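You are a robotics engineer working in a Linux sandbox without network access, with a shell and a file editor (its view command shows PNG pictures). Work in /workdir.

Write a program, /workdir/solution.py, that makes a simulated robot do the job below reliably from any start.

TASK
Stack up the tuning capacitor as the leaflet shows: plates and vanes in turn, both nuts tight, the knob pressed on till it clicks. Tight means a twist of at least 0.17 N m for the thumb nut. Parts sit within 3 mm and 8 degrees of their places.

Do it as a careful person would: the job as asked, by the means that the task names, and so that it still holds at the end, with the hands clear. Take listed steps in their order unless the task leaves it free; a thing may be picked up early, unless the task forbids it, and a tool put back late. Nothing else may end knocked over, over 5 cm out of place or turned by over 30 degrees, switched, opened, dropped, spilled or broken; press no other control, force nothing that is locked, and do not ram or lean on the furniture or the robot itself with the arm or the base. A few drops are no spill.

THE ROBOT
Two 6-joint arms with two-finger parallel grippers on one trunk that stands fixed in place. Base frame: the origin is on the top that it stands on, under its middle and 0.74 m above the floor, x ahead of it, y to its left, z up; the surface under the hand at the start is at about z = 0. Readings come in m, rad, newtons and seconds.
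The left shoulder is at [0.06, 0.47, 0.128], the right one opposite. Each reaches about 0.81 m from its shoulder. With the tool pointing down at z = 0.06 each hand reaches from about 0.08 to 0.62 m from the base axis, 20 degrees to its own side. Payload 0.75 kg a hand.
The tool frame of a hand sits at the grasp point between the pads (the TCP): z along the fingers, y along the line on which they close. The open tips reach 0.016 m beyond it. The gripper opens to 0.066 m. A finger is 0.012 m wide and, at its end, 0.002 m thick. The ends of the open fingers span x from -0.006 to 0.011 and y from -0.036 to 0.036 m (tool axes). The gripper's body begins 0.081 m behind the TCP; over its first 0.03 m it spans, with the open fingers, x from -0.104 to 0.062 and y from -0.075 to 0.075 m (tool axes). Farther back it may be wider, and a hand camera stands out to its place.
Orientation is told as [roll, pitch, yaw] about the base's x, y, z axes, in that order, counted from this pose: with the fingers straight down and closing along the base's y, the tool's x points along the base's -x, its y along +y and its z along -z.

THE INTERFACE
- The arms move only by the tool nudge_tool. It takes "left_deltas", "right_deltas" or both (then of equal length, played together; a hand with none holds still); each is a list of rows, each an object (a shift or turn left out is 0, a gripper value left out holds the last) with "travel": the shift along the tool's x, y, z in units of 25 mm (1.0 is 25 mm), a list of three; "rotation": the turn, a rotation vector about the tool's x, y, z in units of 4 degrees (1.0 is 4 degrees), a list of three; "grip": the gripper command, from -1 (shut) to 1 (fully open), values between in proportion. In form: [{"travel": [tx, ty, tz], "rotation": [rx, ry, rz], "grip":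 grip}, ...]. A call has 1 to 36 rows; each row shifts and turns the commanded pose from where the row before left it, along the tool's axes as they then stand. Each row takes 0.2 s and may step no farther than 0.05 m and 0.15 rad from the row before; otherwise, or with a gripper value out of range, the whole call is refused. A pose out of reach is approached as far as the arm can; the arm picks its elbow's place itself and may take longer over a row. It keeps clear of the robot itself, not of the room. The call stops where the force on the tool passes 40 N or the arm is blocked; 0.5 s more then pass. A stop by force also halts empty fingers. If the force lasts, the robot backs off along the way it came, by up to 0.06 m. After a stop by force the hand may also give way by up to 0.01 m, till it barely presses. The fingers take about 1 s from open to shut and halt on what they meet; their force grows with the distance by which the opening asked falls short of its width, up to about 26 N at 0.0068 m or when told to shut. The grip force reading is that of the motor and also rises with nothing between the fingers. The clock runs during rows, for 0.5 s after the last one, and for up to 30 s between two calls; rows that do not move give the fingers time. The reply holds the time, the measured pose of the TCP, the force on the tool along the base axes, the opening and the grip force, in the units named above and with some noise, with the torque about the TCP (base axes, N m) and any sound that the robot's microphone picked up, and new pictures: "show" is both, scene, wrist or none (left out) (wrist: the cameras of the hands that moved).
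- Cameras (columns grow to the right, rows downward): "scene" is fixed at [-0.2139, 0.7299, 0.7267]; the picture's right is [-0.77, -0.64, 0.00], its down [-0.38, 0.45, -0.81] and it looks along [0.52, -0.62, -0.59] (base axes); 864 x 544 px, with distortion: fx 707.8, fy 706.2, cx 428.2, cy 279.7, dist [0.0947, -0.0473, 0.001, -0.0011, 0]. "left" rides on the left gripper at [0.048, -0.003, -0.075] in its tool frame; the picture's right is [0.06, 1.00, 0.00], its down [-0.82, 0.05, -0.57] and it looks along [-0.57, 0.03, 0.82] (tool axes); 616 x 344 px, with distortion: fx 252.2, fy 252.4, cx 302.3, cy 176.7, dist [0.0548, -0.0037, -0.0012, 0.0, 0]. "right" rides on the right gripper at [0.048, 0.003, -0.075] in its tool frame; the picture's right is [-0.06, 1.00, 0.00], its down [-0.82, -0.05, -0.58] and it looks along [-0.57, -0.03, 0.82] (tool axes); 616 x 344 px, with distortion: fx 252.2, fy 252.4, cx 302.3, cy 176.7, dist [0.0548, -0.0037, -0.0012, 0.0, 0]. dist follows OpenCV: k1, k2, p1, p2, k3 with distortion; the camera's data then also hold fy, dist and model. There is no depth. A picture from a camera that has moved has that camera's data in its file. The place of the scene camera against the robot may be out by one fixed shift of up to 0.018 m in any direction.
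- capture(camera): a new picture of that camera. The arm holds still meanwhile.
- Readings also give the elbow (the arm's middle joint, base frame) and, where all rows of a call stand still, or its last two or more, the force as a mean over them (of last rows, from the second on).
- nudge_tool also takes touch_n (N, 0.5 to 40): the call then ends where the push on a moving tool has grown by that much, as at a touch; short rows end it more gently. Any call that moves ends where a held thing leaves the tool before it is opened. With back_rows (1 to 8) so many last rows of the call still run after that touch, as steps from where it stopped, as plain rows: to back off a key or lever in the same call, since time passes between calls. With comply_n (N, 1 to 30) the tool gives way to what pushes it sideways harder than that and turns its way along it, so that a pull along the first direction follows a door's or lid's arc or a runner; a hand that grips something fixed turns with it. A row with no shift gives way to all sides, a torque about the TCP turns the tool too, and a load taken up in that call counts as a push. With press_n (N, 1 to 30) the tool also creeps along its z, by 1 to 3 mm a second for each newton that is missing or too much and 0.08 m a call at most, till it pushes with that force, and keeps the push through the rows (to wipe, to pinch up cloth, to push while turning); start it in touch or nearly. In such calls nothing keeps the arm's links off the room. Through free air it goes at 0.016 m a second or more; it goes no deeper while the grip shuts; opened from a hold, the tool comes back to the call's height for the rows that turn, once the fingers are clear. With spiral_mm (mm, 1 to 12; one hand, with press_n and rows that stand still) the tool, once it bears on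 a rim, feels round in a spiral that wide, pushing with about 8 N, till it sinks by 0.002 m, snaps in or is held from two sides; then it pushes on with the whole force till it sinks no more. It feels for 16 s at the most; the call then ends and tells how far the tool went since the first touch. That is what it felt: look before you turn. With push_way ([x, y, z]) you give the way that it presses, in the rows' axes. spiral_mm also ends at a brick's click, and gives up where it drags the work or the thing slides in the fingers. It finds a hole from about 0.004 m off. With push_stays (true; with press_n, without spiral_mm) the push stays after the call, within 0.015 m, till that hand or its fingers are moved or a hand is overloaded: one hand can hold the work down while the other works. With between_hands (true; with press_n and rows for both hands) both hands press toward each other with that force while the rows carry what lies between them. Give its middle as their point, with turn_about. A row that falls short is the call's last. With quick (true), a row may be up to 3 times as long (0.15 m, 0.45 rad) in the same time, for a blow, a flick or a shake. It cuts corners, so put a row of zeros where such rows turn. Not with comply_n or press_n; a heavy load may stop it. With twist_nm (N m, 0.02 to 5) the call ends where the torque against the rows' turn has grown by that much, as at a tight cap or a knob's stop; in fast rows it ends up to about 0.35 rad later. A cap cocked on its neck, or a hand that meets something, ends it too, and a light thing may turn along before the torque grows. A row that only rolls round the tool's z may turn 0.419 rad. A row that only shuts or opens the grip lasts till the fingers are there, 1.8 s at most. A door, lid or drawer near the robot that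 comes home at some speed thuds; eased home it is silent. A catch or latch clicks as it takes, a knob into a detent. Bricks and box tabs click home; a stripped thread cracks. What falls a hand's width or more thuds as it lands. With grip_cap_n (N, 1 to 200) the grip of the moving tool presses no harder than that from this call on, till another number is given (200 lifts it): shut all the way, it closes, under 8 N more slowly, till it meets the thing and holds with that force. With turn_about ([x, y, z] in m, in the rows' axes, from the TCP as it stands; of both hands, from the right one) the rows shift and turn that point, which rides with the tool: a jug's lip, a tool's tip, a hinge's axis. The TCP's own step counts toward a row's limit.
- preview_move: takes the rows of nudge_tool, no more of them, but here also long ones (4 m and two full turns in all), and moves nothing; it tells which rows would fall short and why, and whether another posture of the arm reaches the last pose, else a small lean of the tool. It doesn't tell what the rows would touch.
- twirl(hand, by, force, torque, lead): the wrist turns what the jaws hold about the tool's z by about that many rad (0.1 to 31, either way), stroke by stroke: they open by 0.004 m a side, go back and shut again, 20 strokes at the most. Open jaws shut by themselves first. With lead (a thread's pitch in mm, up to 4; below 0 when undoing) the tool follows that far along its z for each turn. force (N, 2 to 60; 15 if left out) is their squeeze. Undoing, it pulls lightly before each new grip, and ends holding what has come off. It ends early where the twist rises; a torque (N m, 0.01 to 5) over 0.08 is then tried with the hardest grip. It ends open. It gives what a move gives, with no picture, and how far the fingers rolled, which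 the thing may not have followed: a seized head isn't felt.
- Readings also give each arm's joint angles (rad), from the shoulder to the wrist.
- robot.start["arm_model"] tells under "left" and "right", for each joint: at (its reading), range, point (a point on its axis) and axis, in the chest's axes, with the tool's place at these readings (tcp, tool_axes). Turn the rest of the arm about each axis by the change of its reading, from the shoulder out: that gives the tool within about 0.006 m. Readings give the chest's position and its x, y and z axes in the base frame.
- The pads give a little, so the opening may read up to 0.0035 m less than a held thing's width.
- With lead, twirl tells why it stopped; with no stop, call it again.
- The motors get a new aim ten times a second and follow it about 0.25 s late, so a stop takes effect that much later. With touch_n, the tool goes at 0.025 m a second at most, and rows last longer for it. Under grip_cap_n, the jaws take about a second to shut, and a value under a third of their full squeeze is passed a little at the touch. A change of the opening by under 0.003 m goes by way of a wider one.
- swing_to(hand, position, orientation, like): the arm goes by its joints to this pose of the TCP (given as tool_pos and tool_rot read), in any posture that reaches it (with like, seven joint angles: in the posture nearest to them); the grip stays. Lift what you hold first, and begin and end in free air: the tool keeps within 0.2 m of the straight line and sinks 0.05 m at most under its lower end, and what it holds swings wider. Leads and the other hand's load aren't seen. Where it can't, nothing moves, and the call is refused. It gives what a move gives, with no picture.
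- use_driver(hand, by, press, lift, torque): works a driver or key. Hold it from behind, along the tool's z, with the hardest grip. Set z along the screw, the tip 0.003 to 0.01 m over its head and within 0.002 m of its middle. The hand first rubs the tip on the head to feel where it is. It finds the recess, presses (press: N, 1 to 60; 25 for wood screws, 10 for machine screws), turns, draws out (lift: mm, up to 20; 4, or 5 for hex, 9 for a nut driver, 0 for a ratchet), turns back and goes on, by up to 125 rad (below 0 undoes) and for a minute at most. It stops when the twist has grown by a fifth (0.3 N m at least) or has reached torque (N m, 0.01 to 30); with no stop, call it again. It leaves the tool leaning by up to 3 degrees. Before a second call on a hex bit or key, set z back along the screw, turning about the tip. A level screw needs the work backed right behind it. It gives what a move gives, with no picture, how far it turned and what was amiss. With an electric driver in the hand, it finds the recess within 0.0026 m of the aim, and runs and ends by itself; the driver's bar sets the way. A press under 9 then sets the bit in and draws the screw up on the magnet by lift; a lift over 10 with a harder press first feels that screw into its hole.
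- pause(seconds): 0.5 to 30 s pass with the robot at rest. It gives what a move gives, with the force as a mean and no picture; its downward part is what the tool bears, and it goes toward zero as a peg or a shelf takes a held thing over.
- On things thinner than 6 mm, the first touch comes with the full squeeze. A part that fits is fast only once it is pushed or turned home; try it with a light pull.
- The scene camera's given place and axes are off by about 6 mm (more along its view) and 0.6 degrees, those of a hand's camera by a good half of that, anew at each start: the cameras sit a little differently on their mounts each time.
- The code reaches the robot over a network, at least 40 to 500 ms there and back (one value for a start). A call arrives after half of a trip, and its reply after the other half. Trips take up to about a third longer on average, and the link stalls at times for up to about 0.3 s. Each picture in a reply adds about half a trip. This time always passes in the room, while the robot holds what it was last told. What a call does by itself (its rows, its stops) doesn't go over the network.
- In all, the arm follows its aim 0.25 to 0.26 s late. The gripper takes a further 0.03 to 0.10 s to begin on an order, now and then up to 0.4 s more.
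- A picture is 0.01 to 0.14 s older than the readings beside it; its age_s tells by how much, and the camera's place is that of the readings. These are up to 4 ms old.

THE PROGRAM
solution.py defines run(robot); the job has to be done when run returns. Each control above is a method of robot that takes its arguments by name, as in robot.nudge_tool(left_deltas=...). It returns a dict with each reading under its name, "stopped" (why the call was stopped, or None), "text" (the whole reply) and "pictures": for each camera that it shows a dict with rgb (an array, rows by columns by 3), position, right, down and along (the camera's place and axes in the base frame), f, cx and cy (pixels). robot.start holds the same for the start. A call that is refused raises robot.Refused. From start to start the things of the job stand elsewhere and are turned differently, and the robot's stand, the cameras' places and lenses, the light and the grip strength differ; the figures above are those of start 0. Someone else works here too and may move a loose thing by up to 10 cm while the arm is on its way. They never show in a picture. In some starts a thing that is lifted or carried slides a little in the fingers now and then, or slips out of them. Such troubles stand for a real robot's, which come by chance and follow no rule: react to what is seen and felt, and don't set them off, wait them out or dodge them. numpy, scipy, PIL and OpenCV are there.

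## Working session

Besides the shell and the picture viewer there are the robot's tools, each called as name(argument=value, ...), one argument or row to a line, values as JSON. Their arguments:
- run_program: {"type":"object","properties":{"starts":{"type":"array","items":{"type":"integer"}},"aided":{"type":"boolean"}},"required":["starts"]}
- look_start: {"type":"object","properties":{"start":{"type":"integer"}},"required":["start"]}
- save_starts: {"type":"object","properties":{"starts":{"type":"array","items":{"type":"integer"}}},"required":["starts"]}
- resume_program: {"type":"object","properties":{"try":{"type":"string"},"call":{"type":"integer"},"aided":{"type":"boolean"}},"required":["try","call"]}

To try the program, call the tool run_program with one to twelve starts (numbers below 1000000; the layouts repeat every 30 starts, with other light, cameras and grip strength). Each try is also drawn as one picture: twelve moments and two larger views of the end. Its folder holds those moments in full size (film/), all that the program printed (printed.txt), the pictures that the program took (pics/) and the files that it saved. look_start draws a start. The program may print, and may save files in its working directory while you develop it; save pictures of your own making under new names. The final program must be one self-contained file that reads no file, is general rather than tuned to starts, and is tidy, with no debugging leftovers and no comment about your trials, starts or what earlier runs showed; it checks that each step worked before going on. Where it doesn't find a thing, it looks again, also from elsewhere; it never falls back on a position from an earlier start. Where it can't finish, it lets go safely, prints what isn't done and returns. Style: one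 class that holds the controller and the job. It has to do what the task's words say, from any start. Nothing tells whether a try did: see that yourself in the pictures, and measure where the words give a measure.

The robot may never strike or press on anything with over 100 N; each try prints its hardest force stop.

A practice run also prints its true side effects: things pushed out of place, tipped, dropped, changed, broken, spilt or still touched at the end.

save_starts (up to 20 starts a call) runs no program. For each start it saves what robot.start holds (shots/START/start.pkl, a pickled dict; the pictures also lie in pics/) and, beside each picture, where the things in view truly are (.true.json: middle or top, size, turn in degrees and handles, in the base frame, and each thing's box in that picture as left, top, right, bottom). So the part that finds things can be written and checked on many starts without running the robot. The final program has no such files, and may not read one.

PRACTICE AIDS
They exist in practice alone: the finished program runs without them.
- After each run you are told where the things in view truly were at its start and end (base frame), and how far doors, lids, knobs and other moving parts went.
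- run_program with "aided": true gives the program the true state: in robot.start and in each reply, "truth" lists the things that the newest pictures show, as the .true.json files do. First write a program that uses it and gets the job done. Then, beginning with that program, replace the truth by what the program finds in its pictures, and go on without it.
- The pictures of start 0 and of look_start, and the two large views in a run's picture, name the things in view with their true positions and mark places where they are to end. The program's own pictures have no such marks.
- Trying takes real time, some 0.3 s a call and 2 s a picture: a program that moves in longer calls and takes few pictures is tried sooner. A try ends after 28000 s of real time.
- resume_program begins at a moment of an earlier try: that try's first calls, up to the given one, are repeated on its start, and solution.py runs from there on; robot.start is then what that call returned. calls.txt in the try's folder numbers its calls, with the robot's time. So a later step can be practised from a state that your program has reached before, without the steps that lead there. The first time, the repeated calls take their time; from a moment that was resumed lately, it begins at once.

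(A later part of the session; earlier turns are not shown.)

```bash
cd /workdir && cat src/n_see.py
```

```text
    # ------------------------------------------------------------ seeing

    def look(self, arm, q=None, **options):
        """Travels to q, if given, and takes a picture with the hand's camera."""
        if q is None or not self.travel(arm, q, show='wrist', still=2, **options):
            self.send(arm, [], still=1 + 2 * bool(options), show='wrist', **options)
        return self.wrist_view(arm, self.reply)

    def wrist_view(self, arm, reply):
        view = view_of(reply['pictures'][arm.hand])
        view.arm, view.q, view.width = arm, arm.q, arm.width
        view.T = true_tool(arm, arm.q) @ camera_seat(arm)
        mask_fingers(view, camera_seat(arm), max(arm.width, 0.002))
        view.mat = mat_mask(view)
        view.mat_colour = np.log(np.median(view.image[view.mat], 0) + 4) if view.mat.any() else np.log(np.full(3, 100))
        return view

    def survey(self, turned=0.0, height=0.3):
        """Pictures from high up that together show the whole table."""
        views = []
        for arm in self.arms:
            self.make_way(arm)
            poses = [pose(rot_z(heading * arm.side + turned) @ DOWN, (x, y * arm.side, height)) for x, y, heading in SURVEY]
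            readings = [q for q in (readings_for(arm, T) for T in poses) if q is not None and self.clearance(arm, q) > 0.02]
            views += [self.look(arm, q, grip=OPEN) for q in sorted(readings, key=lambda q: q[5])]
        return views

    def look_around(self, target, distance, count):
        """Pictures of a place from count sides, taken by the nearer arm."""
        arm = min(self.arms, key=lambda arm: norm(arm.shoulder - target))
        options, views = self.viewpoints(arm, target, distance, 18 * DEG, 0.02), []
        self.make_way(arm)
        while options and len(views) < count:
            views.append(self.look(arm, next_viewpoint(options, [view.q for view in views]).q, grip=OPEN))
        return views

    def map_table(self, views):
        """Finds the bare mat, the walls at its edges and the leaflet, by what is now known of the arms."""
        for view in views:
            view.T = true_tool(view.arm, view.q) @ camera_seat(view.arm)
        self.mat = np.any([mat_at(view, GRID) > 0 for view in views], 0)
        solid = cv2.morphologyEx(self.mat.astype(np.uint8), cv2.MORPH_OPEN, np.ones((5, 5)))
        self.back_wall = GRID[solid.sum(1) > 25, 0, 0].max()
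        self.side_wall = GRID[0, solid.sum(0) > 25, 1].min()
        self.table_edge = GRID[0, solid.sum(0) > 25, 1].max()
        self.leaflet = fit_leaflet(views)
        self.say('map', self.back_wall, self.side_wall, self.table_edge, twist_of(self.leaflet))  #dbg

    def viewpoints(self, arm, target, distance, angle, margin):
        """Readings from which the camera sees target at this distance, this angle off the tool's axis."""
        outward = rot_z(np.arctan2(*(target - arm.shoulder)[1::-1]))
        sight = np.array([-np.sin(angle), 0, np.cos(angle)])
        found = []
        for lean, sideways in itertools.product((0, -0.35, 0.3, 0.6, 0.85), (0, -0.3, 0.3)):
            for heading in np.arange(-5, 6) * 0.55:
                rot = outward @ turn((sideways, -lean, 0)) @ rot_z(heading) @ DOWN
                way = rot @ sight
                T = pose(rot, target - distance * way - rot @ arm.seat[:3, 3])
                q = readings_for(arm, T) if way[2] < -0.55 and T[2, 3] > 0.045 + margin else None
                if q is not None and self.clearance(arm, q) > margin:
                    found.append(Record(q=q, way=way, lean=np.hypot(lean, sideways)))
        return found

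    def sight_fingers(self, view):
        """Measures how the camera sits on the hand from the outline of the open fingers."""
        arm, shape, given = view.arm, finger_shape(view.width), inv(view.arm.seat)
        bare = Record(**{**vars(view), 'clear': np.pad(np.ones_like(view.clear)[4:-4, 4:-4], 4), 'responses': None})
        guesses = [shift(x, y, z) @ given for x, y in itertools.product((-0.006, 0, 0.006), repeat=2)
                   for z in np.arange(-10, 11) * 0.0025]
        fits = [fit_shape(bare, shape, T, [0.01] * 3 + [0.005] * 3, (5, 4, 3, 2, 2, 1.5), prior=given)
                for T in search(bare, shape, guesses, 10, 8)]
        fit = max(fits, key=lambda fit: fit.score)
        if fit.score > max(0.6, arm.seat_score):
            arm.errors[12:18], arm.seat_score = twist_of(inv(fit.T) @ given), fit.score
            self.sightings = [s for s in self.sightings if s.arm is not arm or s.mark is not None]
            self.sightings.append(sighting_of(view, fit, None, [0.00006] * 3 + [0.0006] * 3))
        self.say('fingers', arm.hand, fit.score, twist_of(inv(fit.T) @ given) * 1e3)  #dbg

    def sight_base(self, view, doubt):
        """Fits the base in a wrist view, where it is expected within doubt (m); None if it is not there."""
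        T = inv(view.T) @ self.base
        steps = (-1, 0, 1) if doubt > 0.006 else (0,)
        guesses = [turned_about(T @ shift(z=0.5 * doubt * z), BASE.middle, turn(np.array(tip) * min(2 * doubt, 0.06)))
                   for z in steps for tip in itertools.product(steps, repeat=3)]
        span = min(doubt * view.f[0] / norm(T[:3, 3]) * 1.5 + 3, 60)
        fit = best_fit(view, stacked_shape(self.stack), guesses, span, [0.01] * 3 + [0.1] * 3)
        self.say('base', view.arm.hand, fit and (fit.score, fit.count, twist_of(inv(T) @ fit.T) * 1e3))  #dbg
        return fit if fit is not None and fit.score > 0.5 and fit.count > 60 else None

    def calibrate(self, arm, count, doubt):
        """Looks at the base from count sides, and learns from that where the base, the tool and the camera are."""
        self.make_way(arm)
        taken, good = [], 0
        while good < count and len(taken) < 2 + 2 * good:
            target = apply(self.base, (0, 0, 0.03))
            options = (self.viewpoints(arm, target, 0.22, 20 * DEG, 0.015 + doubt)
                       or self.viewpoints(arm, target, 0.3, 30 * DEG, 0.015 + doubt))
            if not options:
                break
            taken.append(next_viewpoint(options, taken).q)
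            view = self.look(arm, taken[-1], grip=OPEN)
            if arm.seat_score < 0.88:
                self.sight_fingers(view)
            fit = self.sight_base(view, doubt)
            if fit is not None:
                self.sightings.append(sighting_of(view, fit, len(self.marks) - 1, [0.0003] * 3 + [0.002] * 3))
                self.marks = adjust(self.arms, self.sightings, self.marks)
                self.base = self.marks[-1]
                good += 1
                doubt = max(0.005, doubt / 2.2)
        self.say('calibrated', arm.hand, arm.errors[:6] / DEG, arm.errors[12:15] * 1e3, twist_of(self.base))  #dbg
        return good >= min(count, 3)

    def locate(self, view, kind, T, doubt, thorough):
        """Fits a loose part that is expected within doubt (m) of T; thorough, it tries all leans and turns."""
        middle = apply(T, kind.middle)
        if not thorough:
            rotations = [T[:3, :3] @ turn(tip) for tip in 0.1 * np.vstack([np.zeros(3), np.eye(3), -np.eye(3)])]
            heights = middle[2] + np.array([-0.003, 0.003])
        else:
            leans = (0.2, 0.45, 0.8, 1.57) + (2.4,) * (kind is NUT) if kind.round else (0.2, 0.42)
            tips = [np.eye(3)] + [turn(rot_z(a)[:, 0] * lean) for lean in leans
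                                  for a in np.arange(0, 6.2, np.pi / (8 if lean == 1.57 else 4))]
            yaws = (0,) if kind.round else yaw_of(T) + np.pi * (kind is PLATE and T[2, 2] < 0) + np.array([-0.09, 0, 0.09])
            rotations = [tip @ rot_z(yaw) for tip in tips for yaw in yaws]
            heights = (0.006, 0.014, 0.022) if kind.round else (0.008, 0.019)
        back = inv(view.T)
        guesses = [back @ pose(rot, (*middle[:2], z) - rot @ kind.middle) for rot in rotations for z in heights]
        span = min(doubt * view.f[0] / norm(apply(back, middle)) + 3, 50)
        covers = [] if self.base is None else [(BASE.shape, back @ self.base)]
        fit = best_fit(view, kind.shape, guesses, span, [0.01] * 3 + [0.2] * 3, covers, 8)
        if kind.round:
            upright = [back @ shift(*middle[:2], z - kind.middle[2]) for z in heights]
            fit = plainer(best_fit(view, kind.shape, upright, span, [0.01] * 3 + [0.005] * 3, covers), fit)
            if kind is NUT and fit is not None and norm(fit.T[:3, 3]) < 0.24:
                overturned = [turned_about(T, kind.middle, rot_y(np.pi)) for T in upright]
                other = best_fit(view, kind.shape, overturned, span, [0.01] * 3 + [0.005] * 3, covers)
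                fit = other if other is not None and other.score > max(0.62, fit.score - 0.12) else fit
        elif thorough and kind.flip is not None and any(part.kind is kind for part in self.lost):
            overturned = [turned_about(T, kind.middle, kind.flip) for T in guesses]
            other = best_fit(view, kind.shape, overturned, span, [0.01] * 3 + [0.2] * 3, covers, 8)
            self.say('flipped', fit and fit.score, other and other.score)  #dbg
            fit = other if fit is None or other is not None and other.score > fit.score + 0.04 else fit
        self.say('locate', kind.name, fit and (fit.score, fit.count, apply(view.T @ fit.T, kind.middle), tilt_of(view.T @ fit.T) / DEG))  #dbg
        if fit is None or fit.score < kind.least_score or fit.count < 25:
            return None
        return placed_fit(view, kind, fit)

    def sight_part(self, view, part, least):
        """Improves what is known of a part's pose by a close view; tells whether the part is there."""
        seen = self.locate(view, part.kind, part.T, 0.005, False) if part.views else None
        if seen is None or seen.score < 0.7:
            fits = [seen, self.locate(view, part.kind, part.T, 0.015, True)]
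            seen = max((fit for fit in fits if fit is not None), key=lambda fit: fit.score, default=None)
        if seen is None or seen.score < least or seen.score + colour_merit(view, part.kind, seen.T) < part.kind.least_score - 0.08:
            return False
        seen = seen if part.spread is None else fuse(part.kind, part, seen)
        part.T, part.spread, part.score, part.views = seen.T, seen.spread, seen.score, part.views[-3:] + [view]
        sight = apply(part.T, part.kind.middle) - view.T[:3, 3]
        part.T = shift(*sight / sight[2] * max(0.0, -0.001 - lowest_point(part))) @ part.T
        return True

    def examine(self, part):
        """Looks from several sides at a small part that shows poorly from above; tells whether it is there."""
        def score(view):
            fit = self.locate(view, part.kind, part.T, 0.015, True)
            return 0 if fit is None else fit.score

        views = self.look_around(apply(part.T, part.kind.middle), 0.17, 3) if part.kind.round else []
        part.spread = None
        return bool(views) and self.sight_part(max(views, key=score), part, part.kind.sure_score - 0.05)

    def base_below(self, view):
        """The base's pose as the hand over it sees it, past the part that it carries; None if it is not there."""
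        load = view.arm.load
        covers = [] if load is None else [(load.kind.shape, inv(camera_seat(view.arm)) @ load.T)]
        expected = inv(view.T) @ self.base
        sigma = (0.003, 0.003, 0.001, 0.004, 0.004, 0.03)
        for span, turns, least in ((12, 1, 0.5), (40, 4, 0.65)):
            guesses = [expected @ flat(0, 0, yaw) for yaw in np.arange(-turns, turns + 1) * 0.035]
            fit = best_fit(view, stacked_shape(self.stack), guesses, span, sigma, covers, 2)
            self.say('below', fit and (fit.score, fit.count, twist_of(inv(expected) @ fit.T) * 1e3))  #dbg
            if fit is not None and fit.score > least and fit.count > 25:
                seen = view.T @ fit.T
                if fit.count > 50 and np.linalg.norm(apply(seen, PINS) - apply(self.base, PINS), axis=1).max() > 0.005:
                    self.base = flat(*seen[:2, 3], yaw_of(seen))
                return seen
        return None

    def base_beside(self, arm, above):
        """The base's pose, seen from beside the pose above, for a carried part may hide it; the hand ends at above."""
        seen = None
        self.retreat(arm, above, still=0)
        for aside in (0.08, -0.08):
            q = readings_for(arm, shift(z=0.02) @ above @ shift(y=aside))
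            if seen is None and q is not None and self.clearance(arm, q, arm.width, arm.load) > 0.008:
                self.move(arm, [q], still=3, show='wrist')
                seen = self.base_below(self.wrist_view(arm, self.reply))
                self.retreat(arm, above, still=0)
        return seen

    def inspect_load(self, view, doubt):
        """Measures how the carried part sits in the hand; tells whether it is there."""
        arm, load = view.arm, view.arm.load
        seat = camera_seat(arm)
        contact = apply(inv(load.T), (0.003, 0, TIP - 0.004))
        tips = np.vstack([np.zeros(3), np.eye(3), -np.eye(3), 2 * np.eye(3)[:2], -2 * np.eye(3)[:2]]) * 20 * doubt
        guesses = [inv(seat) @ shift(z=z) @ turned_about(load.T, contact, turn(tip)) for tip in tips for z in (-doubt / 2, doubt / 2)]
        fit = best_fit(view, load.kind.shape, guesses, 3 + doubt * 3500, [0.003] * 3 + [0.1] * 3)
        if load.kind.round:
            fit = plainer(best_fit(view, load.kind.shape, guesses[:2], 3 + doubt * 3500, [0.003] * 3 + [0.005] * 3), fit)
        self.say('load', fit and (fit.score, fit.count, twist_of(inv(load.T) @ seat @ fit.T) * 1e3))  #dbg
        if fit is None or fit.score < load.kind.least_score - 0.1 or fit.count < 15:
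            return False
        load.T = seat @ fit.T
        return True
```

```bash
cd /workdir && cat src/a_geom.py src/e_parts.py
```

```text
"""Stacks up the tuning capacitor: plates and vanes in turn, end plate, collar, two thumb nuts, knob."""
import contextlib
import itertools
from types import SimpleNamespace as Record

import cv2
import numpy as np
from scipy.optimize import least_squares
from scipy.spatial.transform import Rotation

MM = 1e-3
DEG = np.pi / 180
UP = np.array([0.0, 0.0, 1.0])
DOWN = np.diag([-1.0, 1.0, -1.0])
Unfinished, Dropped = RuntimeError, InterruptedError


# ---------------------------------------------------------------- poses (4 x 4 matrices)

def pose(rot=None, pos=(0, 0, 0)):
    out = np.eye(4)
    out[:3, 3] = pos
    if rot is not None:
        out[:3, :3] = rot
    return out


def shift(x=0.0, y=0.0, z=0.0):
    return pose(None, (x, y, z))


def inv(T):
    return pose(T[:3, :3].T, -T[:3, :3].T @ T[:3, 3])


def apply(T, points):
    return np.asarray(points, float) @ T[:3, :3].T + T[:3, 3]


def turn(vector):
    return cv2.Rodrigues(np.asarray(vector, float))[0]


def turn_of(rot):
    return Rotation.from_matrix(rot[:3, :3]).as_rotvec()


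def rot_y(angle):
    c, s = np.cos(angle), np.sin(angle)
    return np.array([[c, 0, s], [0, 1, 0], [-s, 0, c]])


def rot_z(angle):
    c, s = np.cos(angle), np.sin(angle)
    return np.array([[c, -s, 0], [s, c, 0], [0, 0, 1]])


def twist(v):
    return pose(turn(v[3:]), v[:3])


def twist_of(T):
    return np.r_[T[:3, 3], turn_of(T)]


def flat(x, y, yaw, z=0.0):
    return pose(rot_z(yaw), (x, y, z))


def yaw_of(T):
    return np.arctan2(T[1, 0] - T[0, 1], T[0, 0] + T[1, 1])


def tilt_of(T):
    return np.arccos(np.clip(T[2, 2], -1, 1))


def wrap(angle):
    return (angle + np.pi) % (2 * np.pi) - np.pi


def norm(v):
    return float(np.linalg.norm(v))


def unit(v):
    return np.asarray(v, float) / max(norm(v), 1e-12)


def align(a, b):
    """The smallest rotation that takes direction a to direction b."""
    axis = np.cross(a, b)
    return turn(unit(axis) * np.arctan2(norm(axis), np.dot(a, b)))


def between(a, b, share):
    return a @ twist(share * twist_of(inv(a) @ b))


def likeness(a, b):
    """Near 1 for two poses of a hand that would take hold in the same way, near 0 for unlike ones."""
    step = twist_of(inv(a) @ b)
    return np.exp(-(norm(step[:3]) / 0.015) ** 2 - (norm(step[3:]) / 0.45) ** 2)


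def turned_about(T, point, rot):
    """The pose T, turned by rot (in its own axes) about a point of its own."""
    return T @ pose(rot, point - rot @ point)


# ---------------------------------------------------------------- the parts, their grips and their seats

TIP = 17.3 * MM
POST_TOP, SHAFT_TOP, SQUARE_TOP, DECK, PITCH = 91.8 * MM, 102 * MM, 71 * MM, 22.8 * MM, 12 * MM


def grip_at(x, y, heading, width, tips, touch, cost=0.0, on_part=False):
    """A grip from above (mm): the tool's x along heading, the tips at one height and the contact at another."""
    return Record(T=pose(rot_z(heading + np.pi) @ DOWN, (x * MM, y * MM, tips * MM + TIP)), width=width * MM,
                  contact=TIP - (touch - tips) * MM, cost=cost, on_part=on_part)


def kind_of(name, shape, colour, grips, holes=((0, 0),), **traits):
    """A kind of part: how it looks, how it is gripped, where its holes are and how it wants handling."""
    points = shape.edges[:, :3] * MM
    middle = (points.min(0) + points.max(0)) / 2
    usual = dict(round=False, least_score=0.45, sure_score=0.45, most_lean=13 * DEG, aim_within=0.002, press=0.001,
                 plunge=0.017, started=0.004, flip=None)
    return Record(name=name, shape=shape, colour=colour, points=points, middle=middle, grips=grips,
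                  radius=np.linalg.norm(points - middle, axis=1).max(),
                  holes=np.array([(x, y, 0) for x, y in holes]) * MM, **{**usual, **traits})


def round_kind(name, shape, colour, width, tips, touch, **traits):
    grips = [grip_at(0, 0, a, width, tips, touch) for a in np.arange(16) * np.pi / 8]
    return kind_of(name, shape, colour, grips, round=True, aim_within=0.0012, **traits)


def strip_grips(y, width, touch, places):
    """Grips across a plate; those from which the camera sees both holes cost least."""
    return [grip_at(side * x, y, heading, width, 0, touch, cost + 0.8 * (side * np.cos(heading) < 0))
            for x, cost in places.items() for side in (-1, 1) for heading in (0, np.pi)]


POSTS = ((-POST_X, 0), (POST_X, 0))
PITCHES = np.r_[0, np.outer((8, 18, 30, 42, 54, 66, 80, 95, 115, 130, 142, 154, 170), (-1, 1)).ravel()] * DEG
WHITE, STEEL = ((0.2, 1.2), (0.12, 0.3), (-0.24, -0.04)), ((-0.45, 1.2), (0.13, 0.29), (-0.28, -0.06))
BRASS, BLACK = ((-0.5, 1.2), (0.15, 0.62), (0.22, 1.4)), ((-2.2, -0.45), (0.1, 0.36), (-0.24, 0.0))
RED, MIRRORING = ((-1.3, 0.3), (0.6, 1.6), (-0.25, 0.25)), ((-0.65, 1.2), (0.14, 0.28), (-0.28, 0.01))
BASE = kind_of('base', base_shape(), WHITE, [])
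BOSS_GRIPS = [grip_at(side * POST_X, 0, a, 16, 5.5, 9, 2 + 0.8 * abs(np.cos(a)), True)
              for side in (-1, 1) for a in np.arange(8) * np.pi / 4]
BLADE_GRIPS = [grip_at(14 * np.cos(a), 14 * np.sin(a), a + side * np.pi / 2, 51.9, 3.5, 9.3, abs(a) / 2)
               for a in np.arange(-60, 61, 15) * DEG for side in (-1, 1)]
PLATE = kind_of('plate', plate_shape(), STEEL, strip_grips(-0.45, 44.3, 3.7, {36: 0, 27: 0.3, 45: 0.6}) + BOSS_GRIPS, POSTS,
                shallowest=0.0028, press=0.003, flip=rot_y(np.pi))
END_PLATE = kind_of('end plate', end_plate_shape(), WHITE, strip_grips(-13, 54, 4, {26: 0, 18: 0.3, 8: 0.8, 36: 3}), POSTS,
                    shallowest=0.005, plunge=0.027, started=0.0135)
VANE = kind_of('vane', vane_shape(), BRASS, BLADE_GRIPS, shallowest=0.008, flip=turn((np.pi, 0, 0)))
COLLAR = round_kind('collar', round_shape(8.65, 0.5, 10, 3.27), RED, 17.7, 2, 6, shallowest=0.007, sure_score=0.6)
NUT = round_kind('thumb nut', nut_shape(), MIRRORING, 24.8, 3, 8, shallowest=0.009, sure_score=0.6, most_lean=5 * DEG,
                 plunge=0.014, started=0.003)
KNOB = round_kind('knob', round_shape(18.6, 0.5, 20, 0), BLACK, 37.4, 6, 13, shallowest=0.014, most_lean=6 * DEG, started=0.002)


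def new_part(kind, T, score=0.0, spread=None):
    return Record(kind=kind, T=T, score=score, spread=spread, views=[], tried=[], failures=0, refusals=0, sought=False)


def lowest_point(part):
    return apply(part.T, part.kind.points)[:, 2].min()


def fingertips(width):
    return np.array([(x, side * width / 2, TIP) for x in (-0.0025, 0.008) for side in (-1, 1)])


def assembly_steps():
    """What goes on, in the leaflet's order: the kind, its seat in the base's frame, and the top of its pins."""
    posts, shaft = (0, POST_Y * MM), (0, SHAFT_Y * MM)
    steps = []
    for level in range(4):
        steps.append(Record(kind=PLATE, seat=shift(*posts, DECK + level * PITCH), mouth=POST_TOP))
        steps.append(Record(kind=VANE, seat=shift(*shaft, DECK + level * PITCH), mouth=SHAFT_TOP))
    top = DECK + 4 * PITCH
    steps.append(Record(kind=END_PLATE, seat=shift(*posts, top), mouth=SHAFT_TOP))
    steps.append(Record(kind=COLLAR, seat=shift(*shaft, top + 8 * MM), mouth=SHAFT_TOP))
    for side in (-1, 1):
        steps.append(Record(kind=NUT, seat=shift(side * POST_X * MM, POST_Y * MM, top + 8 * MM), mouth=POST_TOP))
    steps.append(Record(kind=KNOB, seat=shift(*shaft, top + 18 * MM), mouth=SHAFT_TOP))
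    return steps


def stacked_shape(steps):
    """The base, hidden in part by what has been put on it."""
    def grown(inside, x, y):
        return lambda u, v: inside(u - x, v - y) + 0.6

    shape = base_shape()
    for step in steps:
        x, y, z = step.seat[:3, 3] / MM
        shape.slabs += [(z0 + z, z1 + z, grown(inside, x, y)) for z0, z1, inside in step.kind.shape.slabs]
        shape.rods += [(u + x, v + y, r + 0.6, z0 + z, z1 + z, 0) for u, v, r, z0, z1, _ in step.kind.shape.rods]
    return shape


def pin_points():
    """Points along the axes of the posts and the shaft, in the base's frame."""
    pins = ((-POST_X, POST_Y, POST_TOP), (POST_X, POST_Y, POST_TOP), (0, SHAFT_Y, SHAFT_TOP))
    return np.vstack([np.linspace((x * MM, y * MM, DECK), (x * MM, y * MM, top - 2 * MM), 16) for x, y, top in pins])


PINS = pin_points()


# ---------------------------------------------------------------- the robot's own bulk

def hand_gap(T, width, points):
    """How near the fingers and the body of a hand at T come to these points."""
    x, y, z = (apply(inv(T), points) / MM).T
    y = np.abs(y) - width / 2 / MM
    levels = (-81, -52, -38, 17.3)
    finger = np.maximum.reduce([np.interp(z, levels, (-22, -28, -22.5, -2.5)) - x,
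                                x - np.interp(z, levels, (22, 26, 29, 8)),
                                y - np.interp(z, levels, (29, 29, 27, 2)), -y, z - 17.3])
    rail = np.maximum.reduce([np.abs(x) - 26, np.abs(y + width / 2 / MM) - 75, z + 78])
    camera = np.sqrt((x - 50) ** 2 + (y + width / 2 / MM) ** 2 + (z + 80) ** 2) - 14
    return np.minimum.reduce([finger, rail, camera]).min() * MM


def hand_spheres(width):
    """Centres and radii in the tool frame: eight for the fingers, four for their rail and camera, four for the wrist."""
    w = width / 2 / MM
    fingers = [(x, side * (w + y), z, r) for side in (-1, 1)
               for x, y, z, r in ((3, 1, 12, 7), (3, 7, -12, 16), (-9, 14, -48, 21), (11, 14, -43, 20))]
    body = [(0, -52, -94, 30), (0, 0, -94, 30), (0, 52, -94, 30), (50, 0, -80, 14), (-83, 0, -122, 32),
            (0, 0, -135, 34), (0, 0, -170, 36), (0, 0, -200, 38)]
    return np.array(fingers + body) * MM


def link_spheres(arm, q):
    """Centres and radii of the forearm, the elbow and the upper arm's corner, in the base frame."""
    q = q + arm.errors[:6]
    upper = rot_z(q[0]) @ rot_y(q[1])
    elbow, along = arm.shoulder + upper @ UPPER_ARM, (upper @ rot_y(q[2]))[:, 2]
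    return np.array([(*(elbow + s * along), 0.04) for s in (0, 0.08, 0.16, 0.24)]
                    + [(*(arm.shoulder + 0.3 * upper[:, 2]), 0.05)])


def outside(*depths):
    """Distance from a body, given the distances beyond each of its bounding faces."""
    depths = np.array(depths)
    return np.linalg.norm(np.maximum(depths, 0), axis=0) + np.minimum(depths.max(0), 0)


def beyond_column(points, centre, radius, height):
    return outside(np.hypot(*(points[:, :2] - centre[:2]).T) - radius, points[:, 2] - height)


def beyond_rod(points, a, b, radius):
    share = np.clip((points - a) @ (b - a) / ((b - a) @ (b - a)), 0, 1)
    return np.linalg.norm(points - a - share[:, None] * (b - a), axis=1) - radius


LEAFLET_HALF, LEAFLET_DEPTH, LEAFLET_HEIGHT = 0.21, 0.0965, 0.265


def beyond_leaflet(points, T):
    depth, side, z = np.abs(apply(inv(T), points)).T
    face = (depth * LEAFLET_HEIGHT + (z - LEAFLET_HEIGHT) * LEAFLET_DEPTH) / np.hypot(LEAFLET_HEIGHT, LEAFLET_DEPTH)
    return outside(side - LEAFLET_HALF, face, z - LEAFLET_HEIGHT)


def beyond_base(points, T):
    local = apply(inv(T), points)
    x, y, z = local.T
    return np.minimum.reduce([outside(np.abs(x) - 0.079, np.abs(y) - 0.061, z - DECK),
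                              outside(np.abs(x) - 0.061, np.abs(y + 0.007) - 0.046, z - 0.093),
                              beyond_column(local, (0, SHAFT_Y * MM), 0.019, 0.112)])


def same_way(plan, arm, T):
    """Whether a grasp by this arm at T is approached as the planned one is."""
    return arm is plan.arm and norm(turn_of(inv(plan.T) @ T)) < 0.3


def overlap(a, b):
    """Whether two parts would lie in the same place."""
    apart = norm((apply(a.T, a.kind.middle) - apply(b.T, b.kind.middle))[:2])
    breadth = max(np.ptp(part.kind.points[:, :2], axis=0).min() for part in (a, b))
    return apart < max(breadth / 2 + 0.004, 0.024 * (a.kind is b.kind))
```

```bash
cd /workdir && cat src/o_hand.py src/s_job.py src/r_parts.py
```

```text
    # ------------------------------------------------------------ picking up

    def mounting(self, arm, step, held, width):
        """The best turn of a part that sits at held in the hand for going on at step; None if there is none."""
        kind, best = step.kind, None
        lean = np.arccos(np.clip(-held[2, 2], -1, 1))
        tips = apply(inv(held), fingertips(width))[:, 2].reshape(2, 2)
        askew = kind is PLATE and np.ptp(tips.mean(0)) > 0.0028 and tips.mean(0).max() > 0.0012
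        off_axis = (kind is NUT or kind is KNOB) and norm(held[:2, 3] + held[:2, 2] * kind.middle[2]) > 0.004
        if lean > kind.most_lean or tips.min() < -0.007 or tips.mean() > kind.shallowest or askew or off_axis:
            return None
        for angle in np.arange(12) * np.pi / 6 if kind.round else (0,):
            seated = self.base @ step.seat @ pose(rot_z(angle)) @ inv(held)
            poses = [shift(z=z) @ seated for z in np.linspace(0, step.mouth + 0.012 - step.seat[2, 3], 4)]
            readings = [readings_for(arm, T) for T in poses]
            if any(q is None for q in readings) or (kind is NUT and self.astride(arm, step, 0.012) is None):
                continue
            pins = apply(self.base, PINS)
            gap = min(hand_gap(T, width + extra, pins) for T in poses for extra in (0, 0.008))
            room = min(self.clearance(arm, q, width + 0.01, with_base=False) for q in readings[::3])
            if gap > 0.001 and room > 0.005:
                q = readings[-1]
                cost = 300 * max(0, 0.005 - gap) + 0.1 * abs(q[5]) + 3 * max(0, 0.75 - q[2]) + 3 * max(0, abs(q[5]) - 2.7)
                if best is None or cost < best.cost:
                    best = Record(cost=cost, angle=angle)
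        return best

    def grasp_options(self, part):
        """All grips of a part with the leans that the hand may take, cheapest first; after a miss the fingers go in closer."""
        kind, options, lowest = part.kind, [], lowest_point(part)
        leeway = ((0.014, 0.014, 0.008) if kind.round else (0.012, 0.005, 0.005))[len(part.tried) % 3]
        for grip in kind.grips:
            upright = part.T @ grip.T
            contact = np.array([0.003 * (not kind.round), 0, grip.contact])
            slope = -np.arcsin(np.clip(upright[2, 1], -1, 1))
            thin = kind is PLATE and not grip.on_part
            for level, pitch in itertools.product((0, 0.5, 1) if 0.06 < abs(slope) < 0.7 else (0,), PITCHES):
                T = turned_about(upright, contact, turn((-level * slope, 0, 0)) @ rot_y(pitch))
                T = T @ shift(z=thin * abs(level * slope) * grip.width / 2)
                lean = np.arccos(np.clip(-T[2, 2], -1, 1))
                if lean < 1.1:
                    opening = min(OPEN, grip.width + (0.012 if grip.on_part else leeway))
                    sunk = max(0.0, lowest - apply(T, fingertips(opening))[:, 2].min())
                    cost = 3 * abs(pitch) + 2 * abs(level * slope) + 1.5 * lean + 250 * sunk + grip.cost + 3 * (abs(pitch) > 2.55)
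                    cost += thin * 2000 * max(0.0, sunk - (0.0005 if level else 0.0025))
                    cost += sum(2.5 * likeness(T, failed.T) + 3 * (failed.width == grip.width) * (kind is PLATE)
                                for failed in part.tried)
                    options.append(Record(T=T, grip=grip, width=grip.width, opening=opening, cost=cost))
        return sorted(options, key=lambda option: option.cost)

    def plan_grasp(self, part, step, before=None, firmness=0.0):
        """The best grasp of a part: rather one that lets it go on at step directly, and one like the plan before."""
        others = [apply(p.T, p.kind.points[::3]) for p in self.parts
                  if p is not part and norm(p.T[:3, 3] - part.T[:3, 3]) < 0.2]
        others += [apply(self.base @ done.seat, done.kind.points[::3]) for done in self.stack]
        others = np.vstack([apply(self.base, PINS), apply(self.base, BASE.points), *others])
        best = None
        for option in self.grasp_options(part):
            if best is not None and option.cost > best.total:
                break
            for arm in self.arms:
                ends = [readings_for(arm, option.T @ shift(z=z)) for z in (0.004, -0.035)]
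                if any(q is None for q in ends):
                    continue
                room = min(self.clearance(arm, q, option.opening, with_base=False) for q in ends) - 0.003 * part.refusals
                gap = min(hand_gap(option.T @ shift(z=z), option.opening, others) for z in (0, -0.02))
                if room < 0.002:
                    continue
                q = ends[1]
                total = (option.cost + 60 * max(0, 0.02 - room) + 300 * max(0, 0.008 - room) + 400 * max(0, 0.004 - gap) + 0.1 * abs(q[5])
                         + 3 * max(0, 0.75 - q[2]) + 0.15 * norm(q - arm.q) + self.landing_cost(part, option))
                if before is not None:
                    total += firmness * (not same_way(before, arm, option.T))
                if step is not None and (best is None or total < best.total):
                    mounting = self.mounting(arm, step, inv(option.T) @ part.T, option.width)
                    total += 4 if mounting is None else mounting.cost
                if best is None or total < best.total:
                    best = Record(**vars(option), arm=arm, total=total)
        if best: self.say('grasp', best.arm.hand, [g is best.grip for g in part.kind.grips].index(True), round(best.cost, 2), round(best.total, 2), np.arccos(-best.T[2, 2]) / DEG)  #dbg
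        return best

    def landing_cost(self, part, option):
        """Grows with the share of the fingertips that would come down on something that lies on the mat."""
        tips = apply(option.T, np.vstack([fingertips(option.opening + extra) for extra in (-0.004, 0.004, 0.01)]))
        if not part.views or option.grip.on_part or lowest_point(part) > 0.005:
            return 0.0
        risk = np.interp(tips[:, 2], (0.006, 0.008, 0.011, 0.016), (5, 3, 1.5 * (part.kind is PLATE), 0))
        seen = np.array([mat_at(view, tips * (1, 1, 0)) for view in part.views])
        return np.mean(((seen.min(0) < 0) & (seen.max(0) <= 0)) * risk)

    def approach(self, plan):
        """The pose, backed off along the fingers, from which the hand goes in."""
        for back in (0.075, 0.055):
            q = readings_for(plan.arm, plan.T @ shift(z=-back))
            if q is not None and self.clearance(plan.arm, q, plan.opening) > 0.005:
                return plan.T @ shift(z=-back)
        return plan.T @ shift(z=-0.035)

    def pick(self, part, step=None):
        """Looks at a part from close by and picks it up; gives the arm that holds it, or None."""
        plan, examined = self.plan_grasp(part, step), False
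        for firmness in (0.3, 0.7, 1.5, 5):
            if plan is not None:
                self.make_way(plan.arm)
                view = self.look(plan.arm, readings_for(plan.arm, self.approach(plan)), grip=OPEN)
                there = self.sight_part(view, part, part.kind.sure_score) or examined
                if not there:
                    there = examined = self.examine(part)
            if plan is None or not there:
                self.lose(part)
                return None
            before, plan = plan, self.plan_grasp(part, step, plan, firmness)
            if plan is not None and same_way(before, plan.arm, plan.T) and norm(plan.arm.q - view.q) < 0.01:
                if self.grasp(part, plan):
                    return plan.arm
                break
        part.failures += 1
        return None

    def grasp(self, part, plan):
        """Goes in from the approach, shuts the fingers and lifts; tells whether the part came along."""
        arm, kind = plan.arm, part.kind
        held = inv(plan.T) @ part.T
        part.tried.append(plan)
        if not self.can_follow(arm, [readings_for(arm, plan.T @ shift(z=z)) for z in (-0.035, 0.004)]):
            self.say('cannot follow')  #dbg
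            part.refusals += 1
            return False
        self.slide(arm, true_tool(arm, arm.q), plan.T @ shift(z=-0.03), grip=plan.opening, still=2, show='wrist')
        before = apply(part.T, kind.middle)
        seen = self.sight_part(self.wrist_view(arm, self.reply), part, kind.sure_score)
        if not seen and not kind.round:
            self.retreat(arm, self.approach(plan))
            self.lose(part)
            return False
        moved = apply(part.T, kind.middle) - before
        goal = shift(*moved) @ plan.T
        above = goal @ shift(z=-0.022)
        q = readings_for(arm, above)
        within = min(kind.aim_within, (plan.opening - plan.width) / 4.5)
        if norm(moved) > 0.008 or q is None or not self.settle(arm, q, np.array([(0, 0, TIP)]), within):
            self.retreat(arm, self.approach(plan))
            return False
        softness = min(1.0, (norm(goal[:2, 3] - arm.shoulder[:2]) / 0.45) ** 2)
        if not self.descend(arm, above, goal @ shift(z=kind.press * softness), 0.0012 + 0.004 * softness):
            self.swing(arm, arm.q)
        short = (inv(true_tool(arm, arm.q)) @ goal)[2, 3]
        self.say('at grasp', moved * 1e3, twist_of(inv(goal) @ true_tool(arm, arm.q)) * 1e3, self.reply[arm.hand + '_force'])  #dbg
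        shut = short < TIP - plan.grip.contact + 0.0005 or len(part.tried) > 3
        if shut:
            self.set_grip(arm, 0)
        self.say('shut', arm.width, plan.width)  #dbg
        if shut and abs(arm.width - plan.width + 0.0008) < (0.003 if kind.round else 0.005):
            arm.load = Record(kind=kind, part=part, T=shift(z=max(short, 0)) @ held, width=arm.width)
            self.parts = [other for other in self.parts if other is not part]
        else:
            if arm.width < 0.004 and (not seen or part.score < 0.75):
                self.lose(part)
            self.set_grip(arm, plan.opening)
        self.retreat(arm, self.approach(plan), show='none' if arm.load is None else 'wrist', still=2)
        return arm.load is not None and self.check_load(arm, 0.004) is not None

    def descend(self, arm, start, end, step):
        """Goes on from a settled pose along a line, keeping the aim's offset so that no joint stirs needlessly."""
        count = int(np.ceil(norm(end[:3, 3] - start[:3, 3]) / step + 1e-9))
        first = readings_for(arm, start)
        readings = [readings_for(arm, between(start, end, share)) for share in np.arange(1, count + 1) / count]
        aims = [arm.aim + q - first - 2 * LAG * np.clip((first - q) / 0.006, 0, 1) for q in readings if q is not None]
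        return self.send(arm, aims)

    def check_load(self, arm, doubt):
        """Measures the carried part anew and gives the view; if it cannot be made out, it is put down."""
        view = self.wrist_view(arm, self.reply) if arm.hand in (self.reply.get('pictures') or ()) else self.look(arm)
        if arm.width < arm.load.width - 0.014 or arm.width < 0.008:
            self.give_up_load(arm)
        if self.inspect_load(view, doubt) or self.inspect_load(view, 0.01):
            return view
        self.rise(arm, 0.13 if beyond_base(true_tool(arm, arm.q)[None, :3, 3], self.base) < 0.05 else 0)
        self.put_down(arm)
        return None

    def give_up_load(self, arm):
        """Takes note that the carried part has left the hand, and breaks off what was being done with it."""
        load, arm.load = arm.load, None
        self.lose(new_part(load.kind, shift(*true_tool(arm, arm.q)[:2, 3]), 1.0))
        self.set_grip(arm, load.width + 0.012)
        self.rise(arm, SHAFT_TOP + 0.028)
        raise Dropped(f'the {load.kind.name} left the {arm.hand} hand')

    def lose(self, part):
        self.say('LOST', part.kind.name, part.T[:3, 3])  #dbg
        self.parts = [other for other in self.parts if other is not part]
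        self.lost.append(part)

    # ------------------------------------------------------------ putting down

    def free_spots(self, arm, radius, keep_off, taker):
        """Places on the bare mat with room for a thing of this radius, the handiest for arm and taker first."""
        room = cv2.distanceTransform(self.mat.astype(np.uint8), cv2.DIST_L2, 3)[::5, ::5].ravel() * CELL
        spots = GRID[::5, ::5].reshape(-1, 3)
        for part in self.parts:
            room = np.minimum(room, np.linalg.norm(spots - apply(part.T, part.kind.middle), axis=1) - part.kind.radius)
        for centre in (self.base[:3, 3], *keep_off):
            room = np.minimum(room, np.linalg.norm(spots - centre, axis=1) - 0.11)
        cost = (np.linalg.norm(spots - true_tool(arm, arm.q)[:3, 3] * (1, 1, 0), axis=1)
                + sum(weight * np.maximum(0, np.abs(np.hypot(*(spots - one.shoulder)[:, :2].T) - 0.38) - 0.13)
                      for one, weight in ((arm, 3), (taker, 8)))
                + 15 * np.maximum(0, radius + 0.022 - room) + 3 * np.maximum(0, 0.09 - self.beyond_room(spots + 0.05 * UP))
                + 5 * np.maximum(0, 0.17 - np.linalg.norm(spots, axis=1)) + 5 * np.maximum(0, 0.08 - spots[:, 0]))
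        return spots[np.argsort(cost)[:150]]

    def plan_put_down(self, arm, keep_off, taker):
        """The tool's pose that sets the carried part on the mat as level as the hand's bulk allows."""
        load = arm.load
        level = inv(load.T)[:3, :3]
        lean = turn_of(align(level[:, 2], -UP))
        for most in (1.3, 1.05) * (load.kind.flip is not None and norm(lean) > 1.6) + (0.85, 0.77, 0.7, 0.55, 0.3, 0.0):
            rot = turn(unit(lean) * max(0.0, norm(lean) - most)) @ level
            lowest = min(lowest_point(Record(kind=load.kind, T=pose(rot) @ load.T)), (fingertips(load.width) @ rot[2]).min())
            middle = rot @ apply(load.T, load.kind.middle) * (1, 1, 0)
            for spot in self.free_spots(arm, load.kind.radius, keep_off, taker)[::3 if most else 1]:
                found = []
                for heading in np.arange(12) * np.pi / 6:
                    T = flat(*spot[:2], heading) @ pose(rot, -middle - lowest * UP)
                    ends = [readings_for(arm, shift(z=z) @ T) for z in (-0.003, 0.05)]
                    if all(q is not None and self.clearance(arm, q) > 0.004 for q in ends):
                        found.append((norm(ends[1] - arm.q), T))
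                if found:
                    return min(found, key=lambda item: item[0])[1]
        return None

    def put_down(self, arm, keep_off=(), taker=None):
        """Sets the carried part flat on a free piece of the mat, to be gripped anew from there."""
        load, keep_off = arm.load, list(keep_off)
        for _ in range(4):
            goal = self.plan_put_down(arm, keep_off, taker or arm)
            self.say('put down', load.kind.name, goal is not None and goal[:3, 3])  #dbg
            if goal is None:
                break
            if self.travel(arm, readings_for(arm, shift(z=0.05) @ goal), still=0):
                self.slide(arm, shift(z=0.05) @ goal, shift(z=-0.002) @ goal, step=0.007)
            T = true_tool(arm, arm.q)
            if norm(T[:3, 3] - goal[:3, 3]) < 0.022:
                arm.load, rests = None, T @ load.T
                self.set_grip(arm, load.width + 0.014)
                self.retreat(arm, shift(z=0.02) @ T @ shift(z=-0.04), still=0)
                self.parts.append(new_part(load.kind, flat(*rests[:2, 3], yaw_of(rests))))
                self.parts[-1].failures = load.part.failures + 0.3
                return
            keep_off.append(goal[:3, 3] * (1, 1, 0))
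            self.rise(arm, 0.1)
        raise Unfinished(f'there is no place to put the {load.kind.name} down')

    # ------------------------------------------------------------ the job

    def get_bearings(self):
        """Finds the base, learns from it how both arms truly stand, and then finds the loose parts."""
        for arm in self.arms:
            self.sight_fingers(self.look(arm, grip=OPEN))
        for turned in (0.0, 0.4, -0.4):
            self.robot.tag = 'survey'  #dbg
            views = self.survey(turned)
            self.robot.tag = 'calib'  #dbg
            self.map_table(views)
            if self.find_base(views) and all(self.calibrate(arm, 4, 0.025) for arm in self.arms[::-1]):
                self.map_table(views)
                self.find_parts(views, 0.5)
                self.clear_map()
                self.robot.tag = 'shift'  #dbg
                return
        raise Unfinished('the base was not found')

    def find_base_again(self):
        """Measures the base anew: near where it should be, or else wherever it turns up on the table."""
        self.mark_base(self.base)
        arms = sorted(self.arms, key=lambda arm: norm(true_tool(arm, arm.q)[:3, 3] - self.base[:3, 3]))
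        for turned in (None, 0.0, 0.4, -0.4):
            if (turned is None or self.find_base(self.survey(turned))) and all(self.calibrate(arm, 2, 0.02) for arm in arms):
                self.base_fresh = True
                return
        raise Unfinished('the base was lost from sight')

    def finds_more(self, kind, views, least):
        missing = self.missing(kind)
        self.find_parts(views, least)
        return self.missing(kind) < missing

    def search_nearby(self, kind):
        """Looks for a missing part round about where one went missing; tells whether one was found."""
        for part in self.lost[::-1]:
            if part.kind is kind and not part.sought and part.score > 0.55:
                part.sought, place = True, apply(part.T, kind.middle) * (1, 1, 0)
                for least, distance in ((0.62, 0.3), (0.58, 0.18)):
                    if self.finds_more(kind, self.look_around(place, distance, 3), least):
                        return True
        return False

    def take_spare(self, kind):
        """Counts the best runner-up of the searches as a part, to be looked at closely; tells whether there was one."""
        spares = [part for part in self.spares if part.kind is kind and part.score > 0.5
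                  and not any(overlap(part, other) for other in self.lost)]
        if spares:
            self.parts.append(max(spares, key=lambda part: part.score))
            self.spares = [part for part in self.spares if part is not self.parts[-1]]
        return bool(spares)

    def search_table(self, kind):
        """Looks for a missing part all over the table in several ways; tells whether one was found."""
        return any(self.finds_more(kind, self.survey(turned, height), least) for least, turned, height in SEARCHES)

    def choose(self, step):
        """The loose part that is handiest for a step."""
        def cost(part):
            plan = self.plan_grasp(part, step)
            return (20 if plan is None else plan.total) + 2 * part.failures - part.score

        kind = step.kind
        if not (any(part.kind is kind for part in self.parts)
                or self.search_nearby(kind) or self.take_spare(kind) or self.search_table(kind)):
            raise Unfinished(f'no {kind.name} was found')
        parts = [part for part in self.parts if part.kind is kind]
        return parts[0] if len(parts) == 1 else min(parts, key=cost)

    def finish(self, arm, step, held, tight):
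        """Sees to it that a part that was let go on its pins is home; tells whether it is, or None if it is not on them."""
        for attempt in range(4):
            seen = self.check_seat(arm, step)
            if seen is None and not self.base_fresh:
                self.find_base_again()
                seen = self.check_seat(arm, step)
            if seen is None:
                return None
            if seen.home and (tight or step.kind is not NUT) and (self.clicked() or step.kind is not KNOB):
                return True
            if attempt == 3:
                break
            if step.kind is KNOB:
                self.press_knob(arm, step)
            elif step.kind is NUT:
                tight = self.retighten(arm, step, np.clip(seen.T[2, 3] / MM - 2, 0, 5.6))
            else:
                with contextlib.suppress(Dropped):
                    self.reseat(arm, step, held, seen)
        return False

    def put_on(self, step):
        """Fetches a part and puts it in its place; tells whether it is home there."""
        for attempt in range(20):
            if len(self.stack) <= 6 and norm(self.base[:3, 3] - self.base_placed) > 0.02:
                self.bring_base_in_reach()
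            self.say('=====', len(self.stack), step.kind.name, attempt)  #dbg
            arm, held, tight = None, None, False
            try:
                arm = self.pick(self.choose(step), step)
                held = arm and arm.load
                seat = arm and self.thread(arm, step)
                if seat is None:
                    continue
                if step.kind is NUT:
                    tight = self.tighten(arm, step, seat)
                else:
                    self.lower(arm, step, seat)
                    self.release(arm)
            except Dropped:
                if arm is None or norm(self.lost[-1].T[:2, 3] - self.base[:2, 3]) > 0.1:
                    continue
            home = self.finish(arm, step, held, tight)
            if home is None:
                self.lose(new_part(step.kind, shift(*self.base[:2, 3]), 1.0))
                if self.search_nearby(step.kind) or self.search_table(step.kind):
                    continue
                home = self.finish(arm, step, held, tight)
            if home is None:
                break
            return home
        raise Unfinished(f'the {step.kind.name} could not be put on')

    def let_go(self):
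        """Sets down what the hands still hold, and takes them clear."""
        for arm in self.arms:
            try:
                if arm.load is not None:
                    self.rise(arm, SHAFT_TOP + 0.028)
                    self.put_down(arm)
            except Exception:
                arm.load = None
            self.set_grip(arm, min(OPEN, arm.width + 0.012))
            self.rise(arm, SHAFT_TOP + 0.028)
            self.park(arm)

    def run(self):
        steps, faults = assembly_steps(), []
        try:
            self.get_bearings()
            self.bring_base_in_reach()
            for step in steps:
                self.robot.tag = f'step{len(self.stack)}'  #dbg
                if not self.put_on(step):
                    faults.append(f'the {step.kind.name} (part {len(self.stack) + 1}) is on, but not surely home')
                self.stack.append(step)
                self.base_fresh = False
                self.stack_truth()  #dbg
        except Exception as trouble:
            import traceback; self.say(traceback.format_exc())  #dbg
            faults.append(f'{trouble}; still to go on: ' + ', '.join(step.kind.name for step in steps[len(self.stack):]))
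        self.let_go()
        print('Not done: ' + '; '.join(faults) if faults else 'The capacitor is stacked, both nuts are tight and the knob has clicked.')

    # ------------------------------------------------------------ finding the loose parts

    def unclaimed(self, above):
        """The cells of a view from above in which neither the capacitor nor a known part shows."""
        bodies = [apply(part.T, part.kind.points) for part in self.parts]
        bodies += [apply(self.base, BASE.points[BASE.points[:, 2] < 0.03])]
        bodies += [apply(self.base @ step.seat, step.kind.points) for step in self.stack]
        taken = cv2.dilate(np.max([silhouette(above.view, body) for body in bodies], 0), np.ones((4, 4)))
        return shows(Record(clear=1 - taken), project(above.view, apply(inv(above.view.T), above.grid)))

    def missing(self, kind):
        """How many parts of a kind are still wanted, and neither known to lie somewhere nor in a hand."""
        wanted = sum(step.kind is kind for step in assembly_steps()[len(self.stack):])
        return wanted - sum(thing is not None and thing.kind is kind for thing in self.parts + [arm.load for arm in self.arms])

    def find_parts(self, views, least):
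        """Searches these views for the parts that are missing, the big kinds first; runners-up are kept as spares."""
        aboves = [above for above in map(from_above, views) if above is not None]
        tables = [self.open_table(above) for above in aboves]
        for kind in (END_PLATE, PLATE, VANE, KNOB, NUT, COLLAR):
            missing, known, places, found = self.missing(kind), len(self.spares), [], []
            for above, table in zip(aboves, tables) if missing > 0 else ():
                above.allowed = table & self.unclaimed(above)
                places += likely_places(above, kind, 4)
            for place in sorted(places, key=lambda place: -place.merit)[:12 + 6 * missing]:
                if sum(part.score > 0.8 for part in found) >= missing:
                    break
                if not any(overlap(part, new_part(kind, place.T)) for part in found if part.score > 0.7 or kind.round):
                    found.append(self.spot(place, kind, aboves))
            for part in found:
                part.score -= 0.08 * sum(other.kind is kind and overlap(part, other) for other in self.lost)
            for part in sorted(found, key=lambda part: -part.score):
                if part.score > least - 0.05 and not any(overlap(part, other) for other in self.parts + self.spares[known:]):
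                    (self.parts if part.score > least and self.missing(kind) > 0 else self.spares).append(part)
            self.log += found  #dbg
            self.say('found', kind.name, len(places), [(round(p.score, 2), apply(p.T, kind.middle)) for p in self.parts if p.kind is kind])  #dbg

    def spot(self, place, kind, aboves):
        """The part at a likely place, scored by shape and colour; a small one is judged in several views."""
        def judged(view, T):
            fit = self.locate(view, kind, T, 0.01, True)
            if fit is None or abs(apply(fit.T, kind.middle)[2] - 0.012) > 0.035:
                return new_part(kind, T, 0.3)
            return new_part(kind, fit.T, fit.score + colour_merit(view, kind, fit.T))

        turns = [np.eye(4)] + [turned_about(np.eye(4), kind.middle, rot_z(np.pi))] * (len(kind.holes) > 1)
        part = max((judged(place.view, place.T @ about) for about in turns), key=lambda part: part.score)
        if kind.round and part.score > 0.4:
            middle = apply(place.T, kind.middle)
            others = [above.view for above in aboves if above.view is not place.view and open_at(above, middle, kind.radius)]
            others = [judged(view, place.T) for view in sorted(others, key=lambda view: norm(view.T[:3, 3] - middle))[:2]]
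            score = (sum(other.score for other in (part, *others)) + 0.2) / (1.3 + len(others))
            part = max((part, *others), key=lambda part: part.score)
            part.score = score
        return part
```

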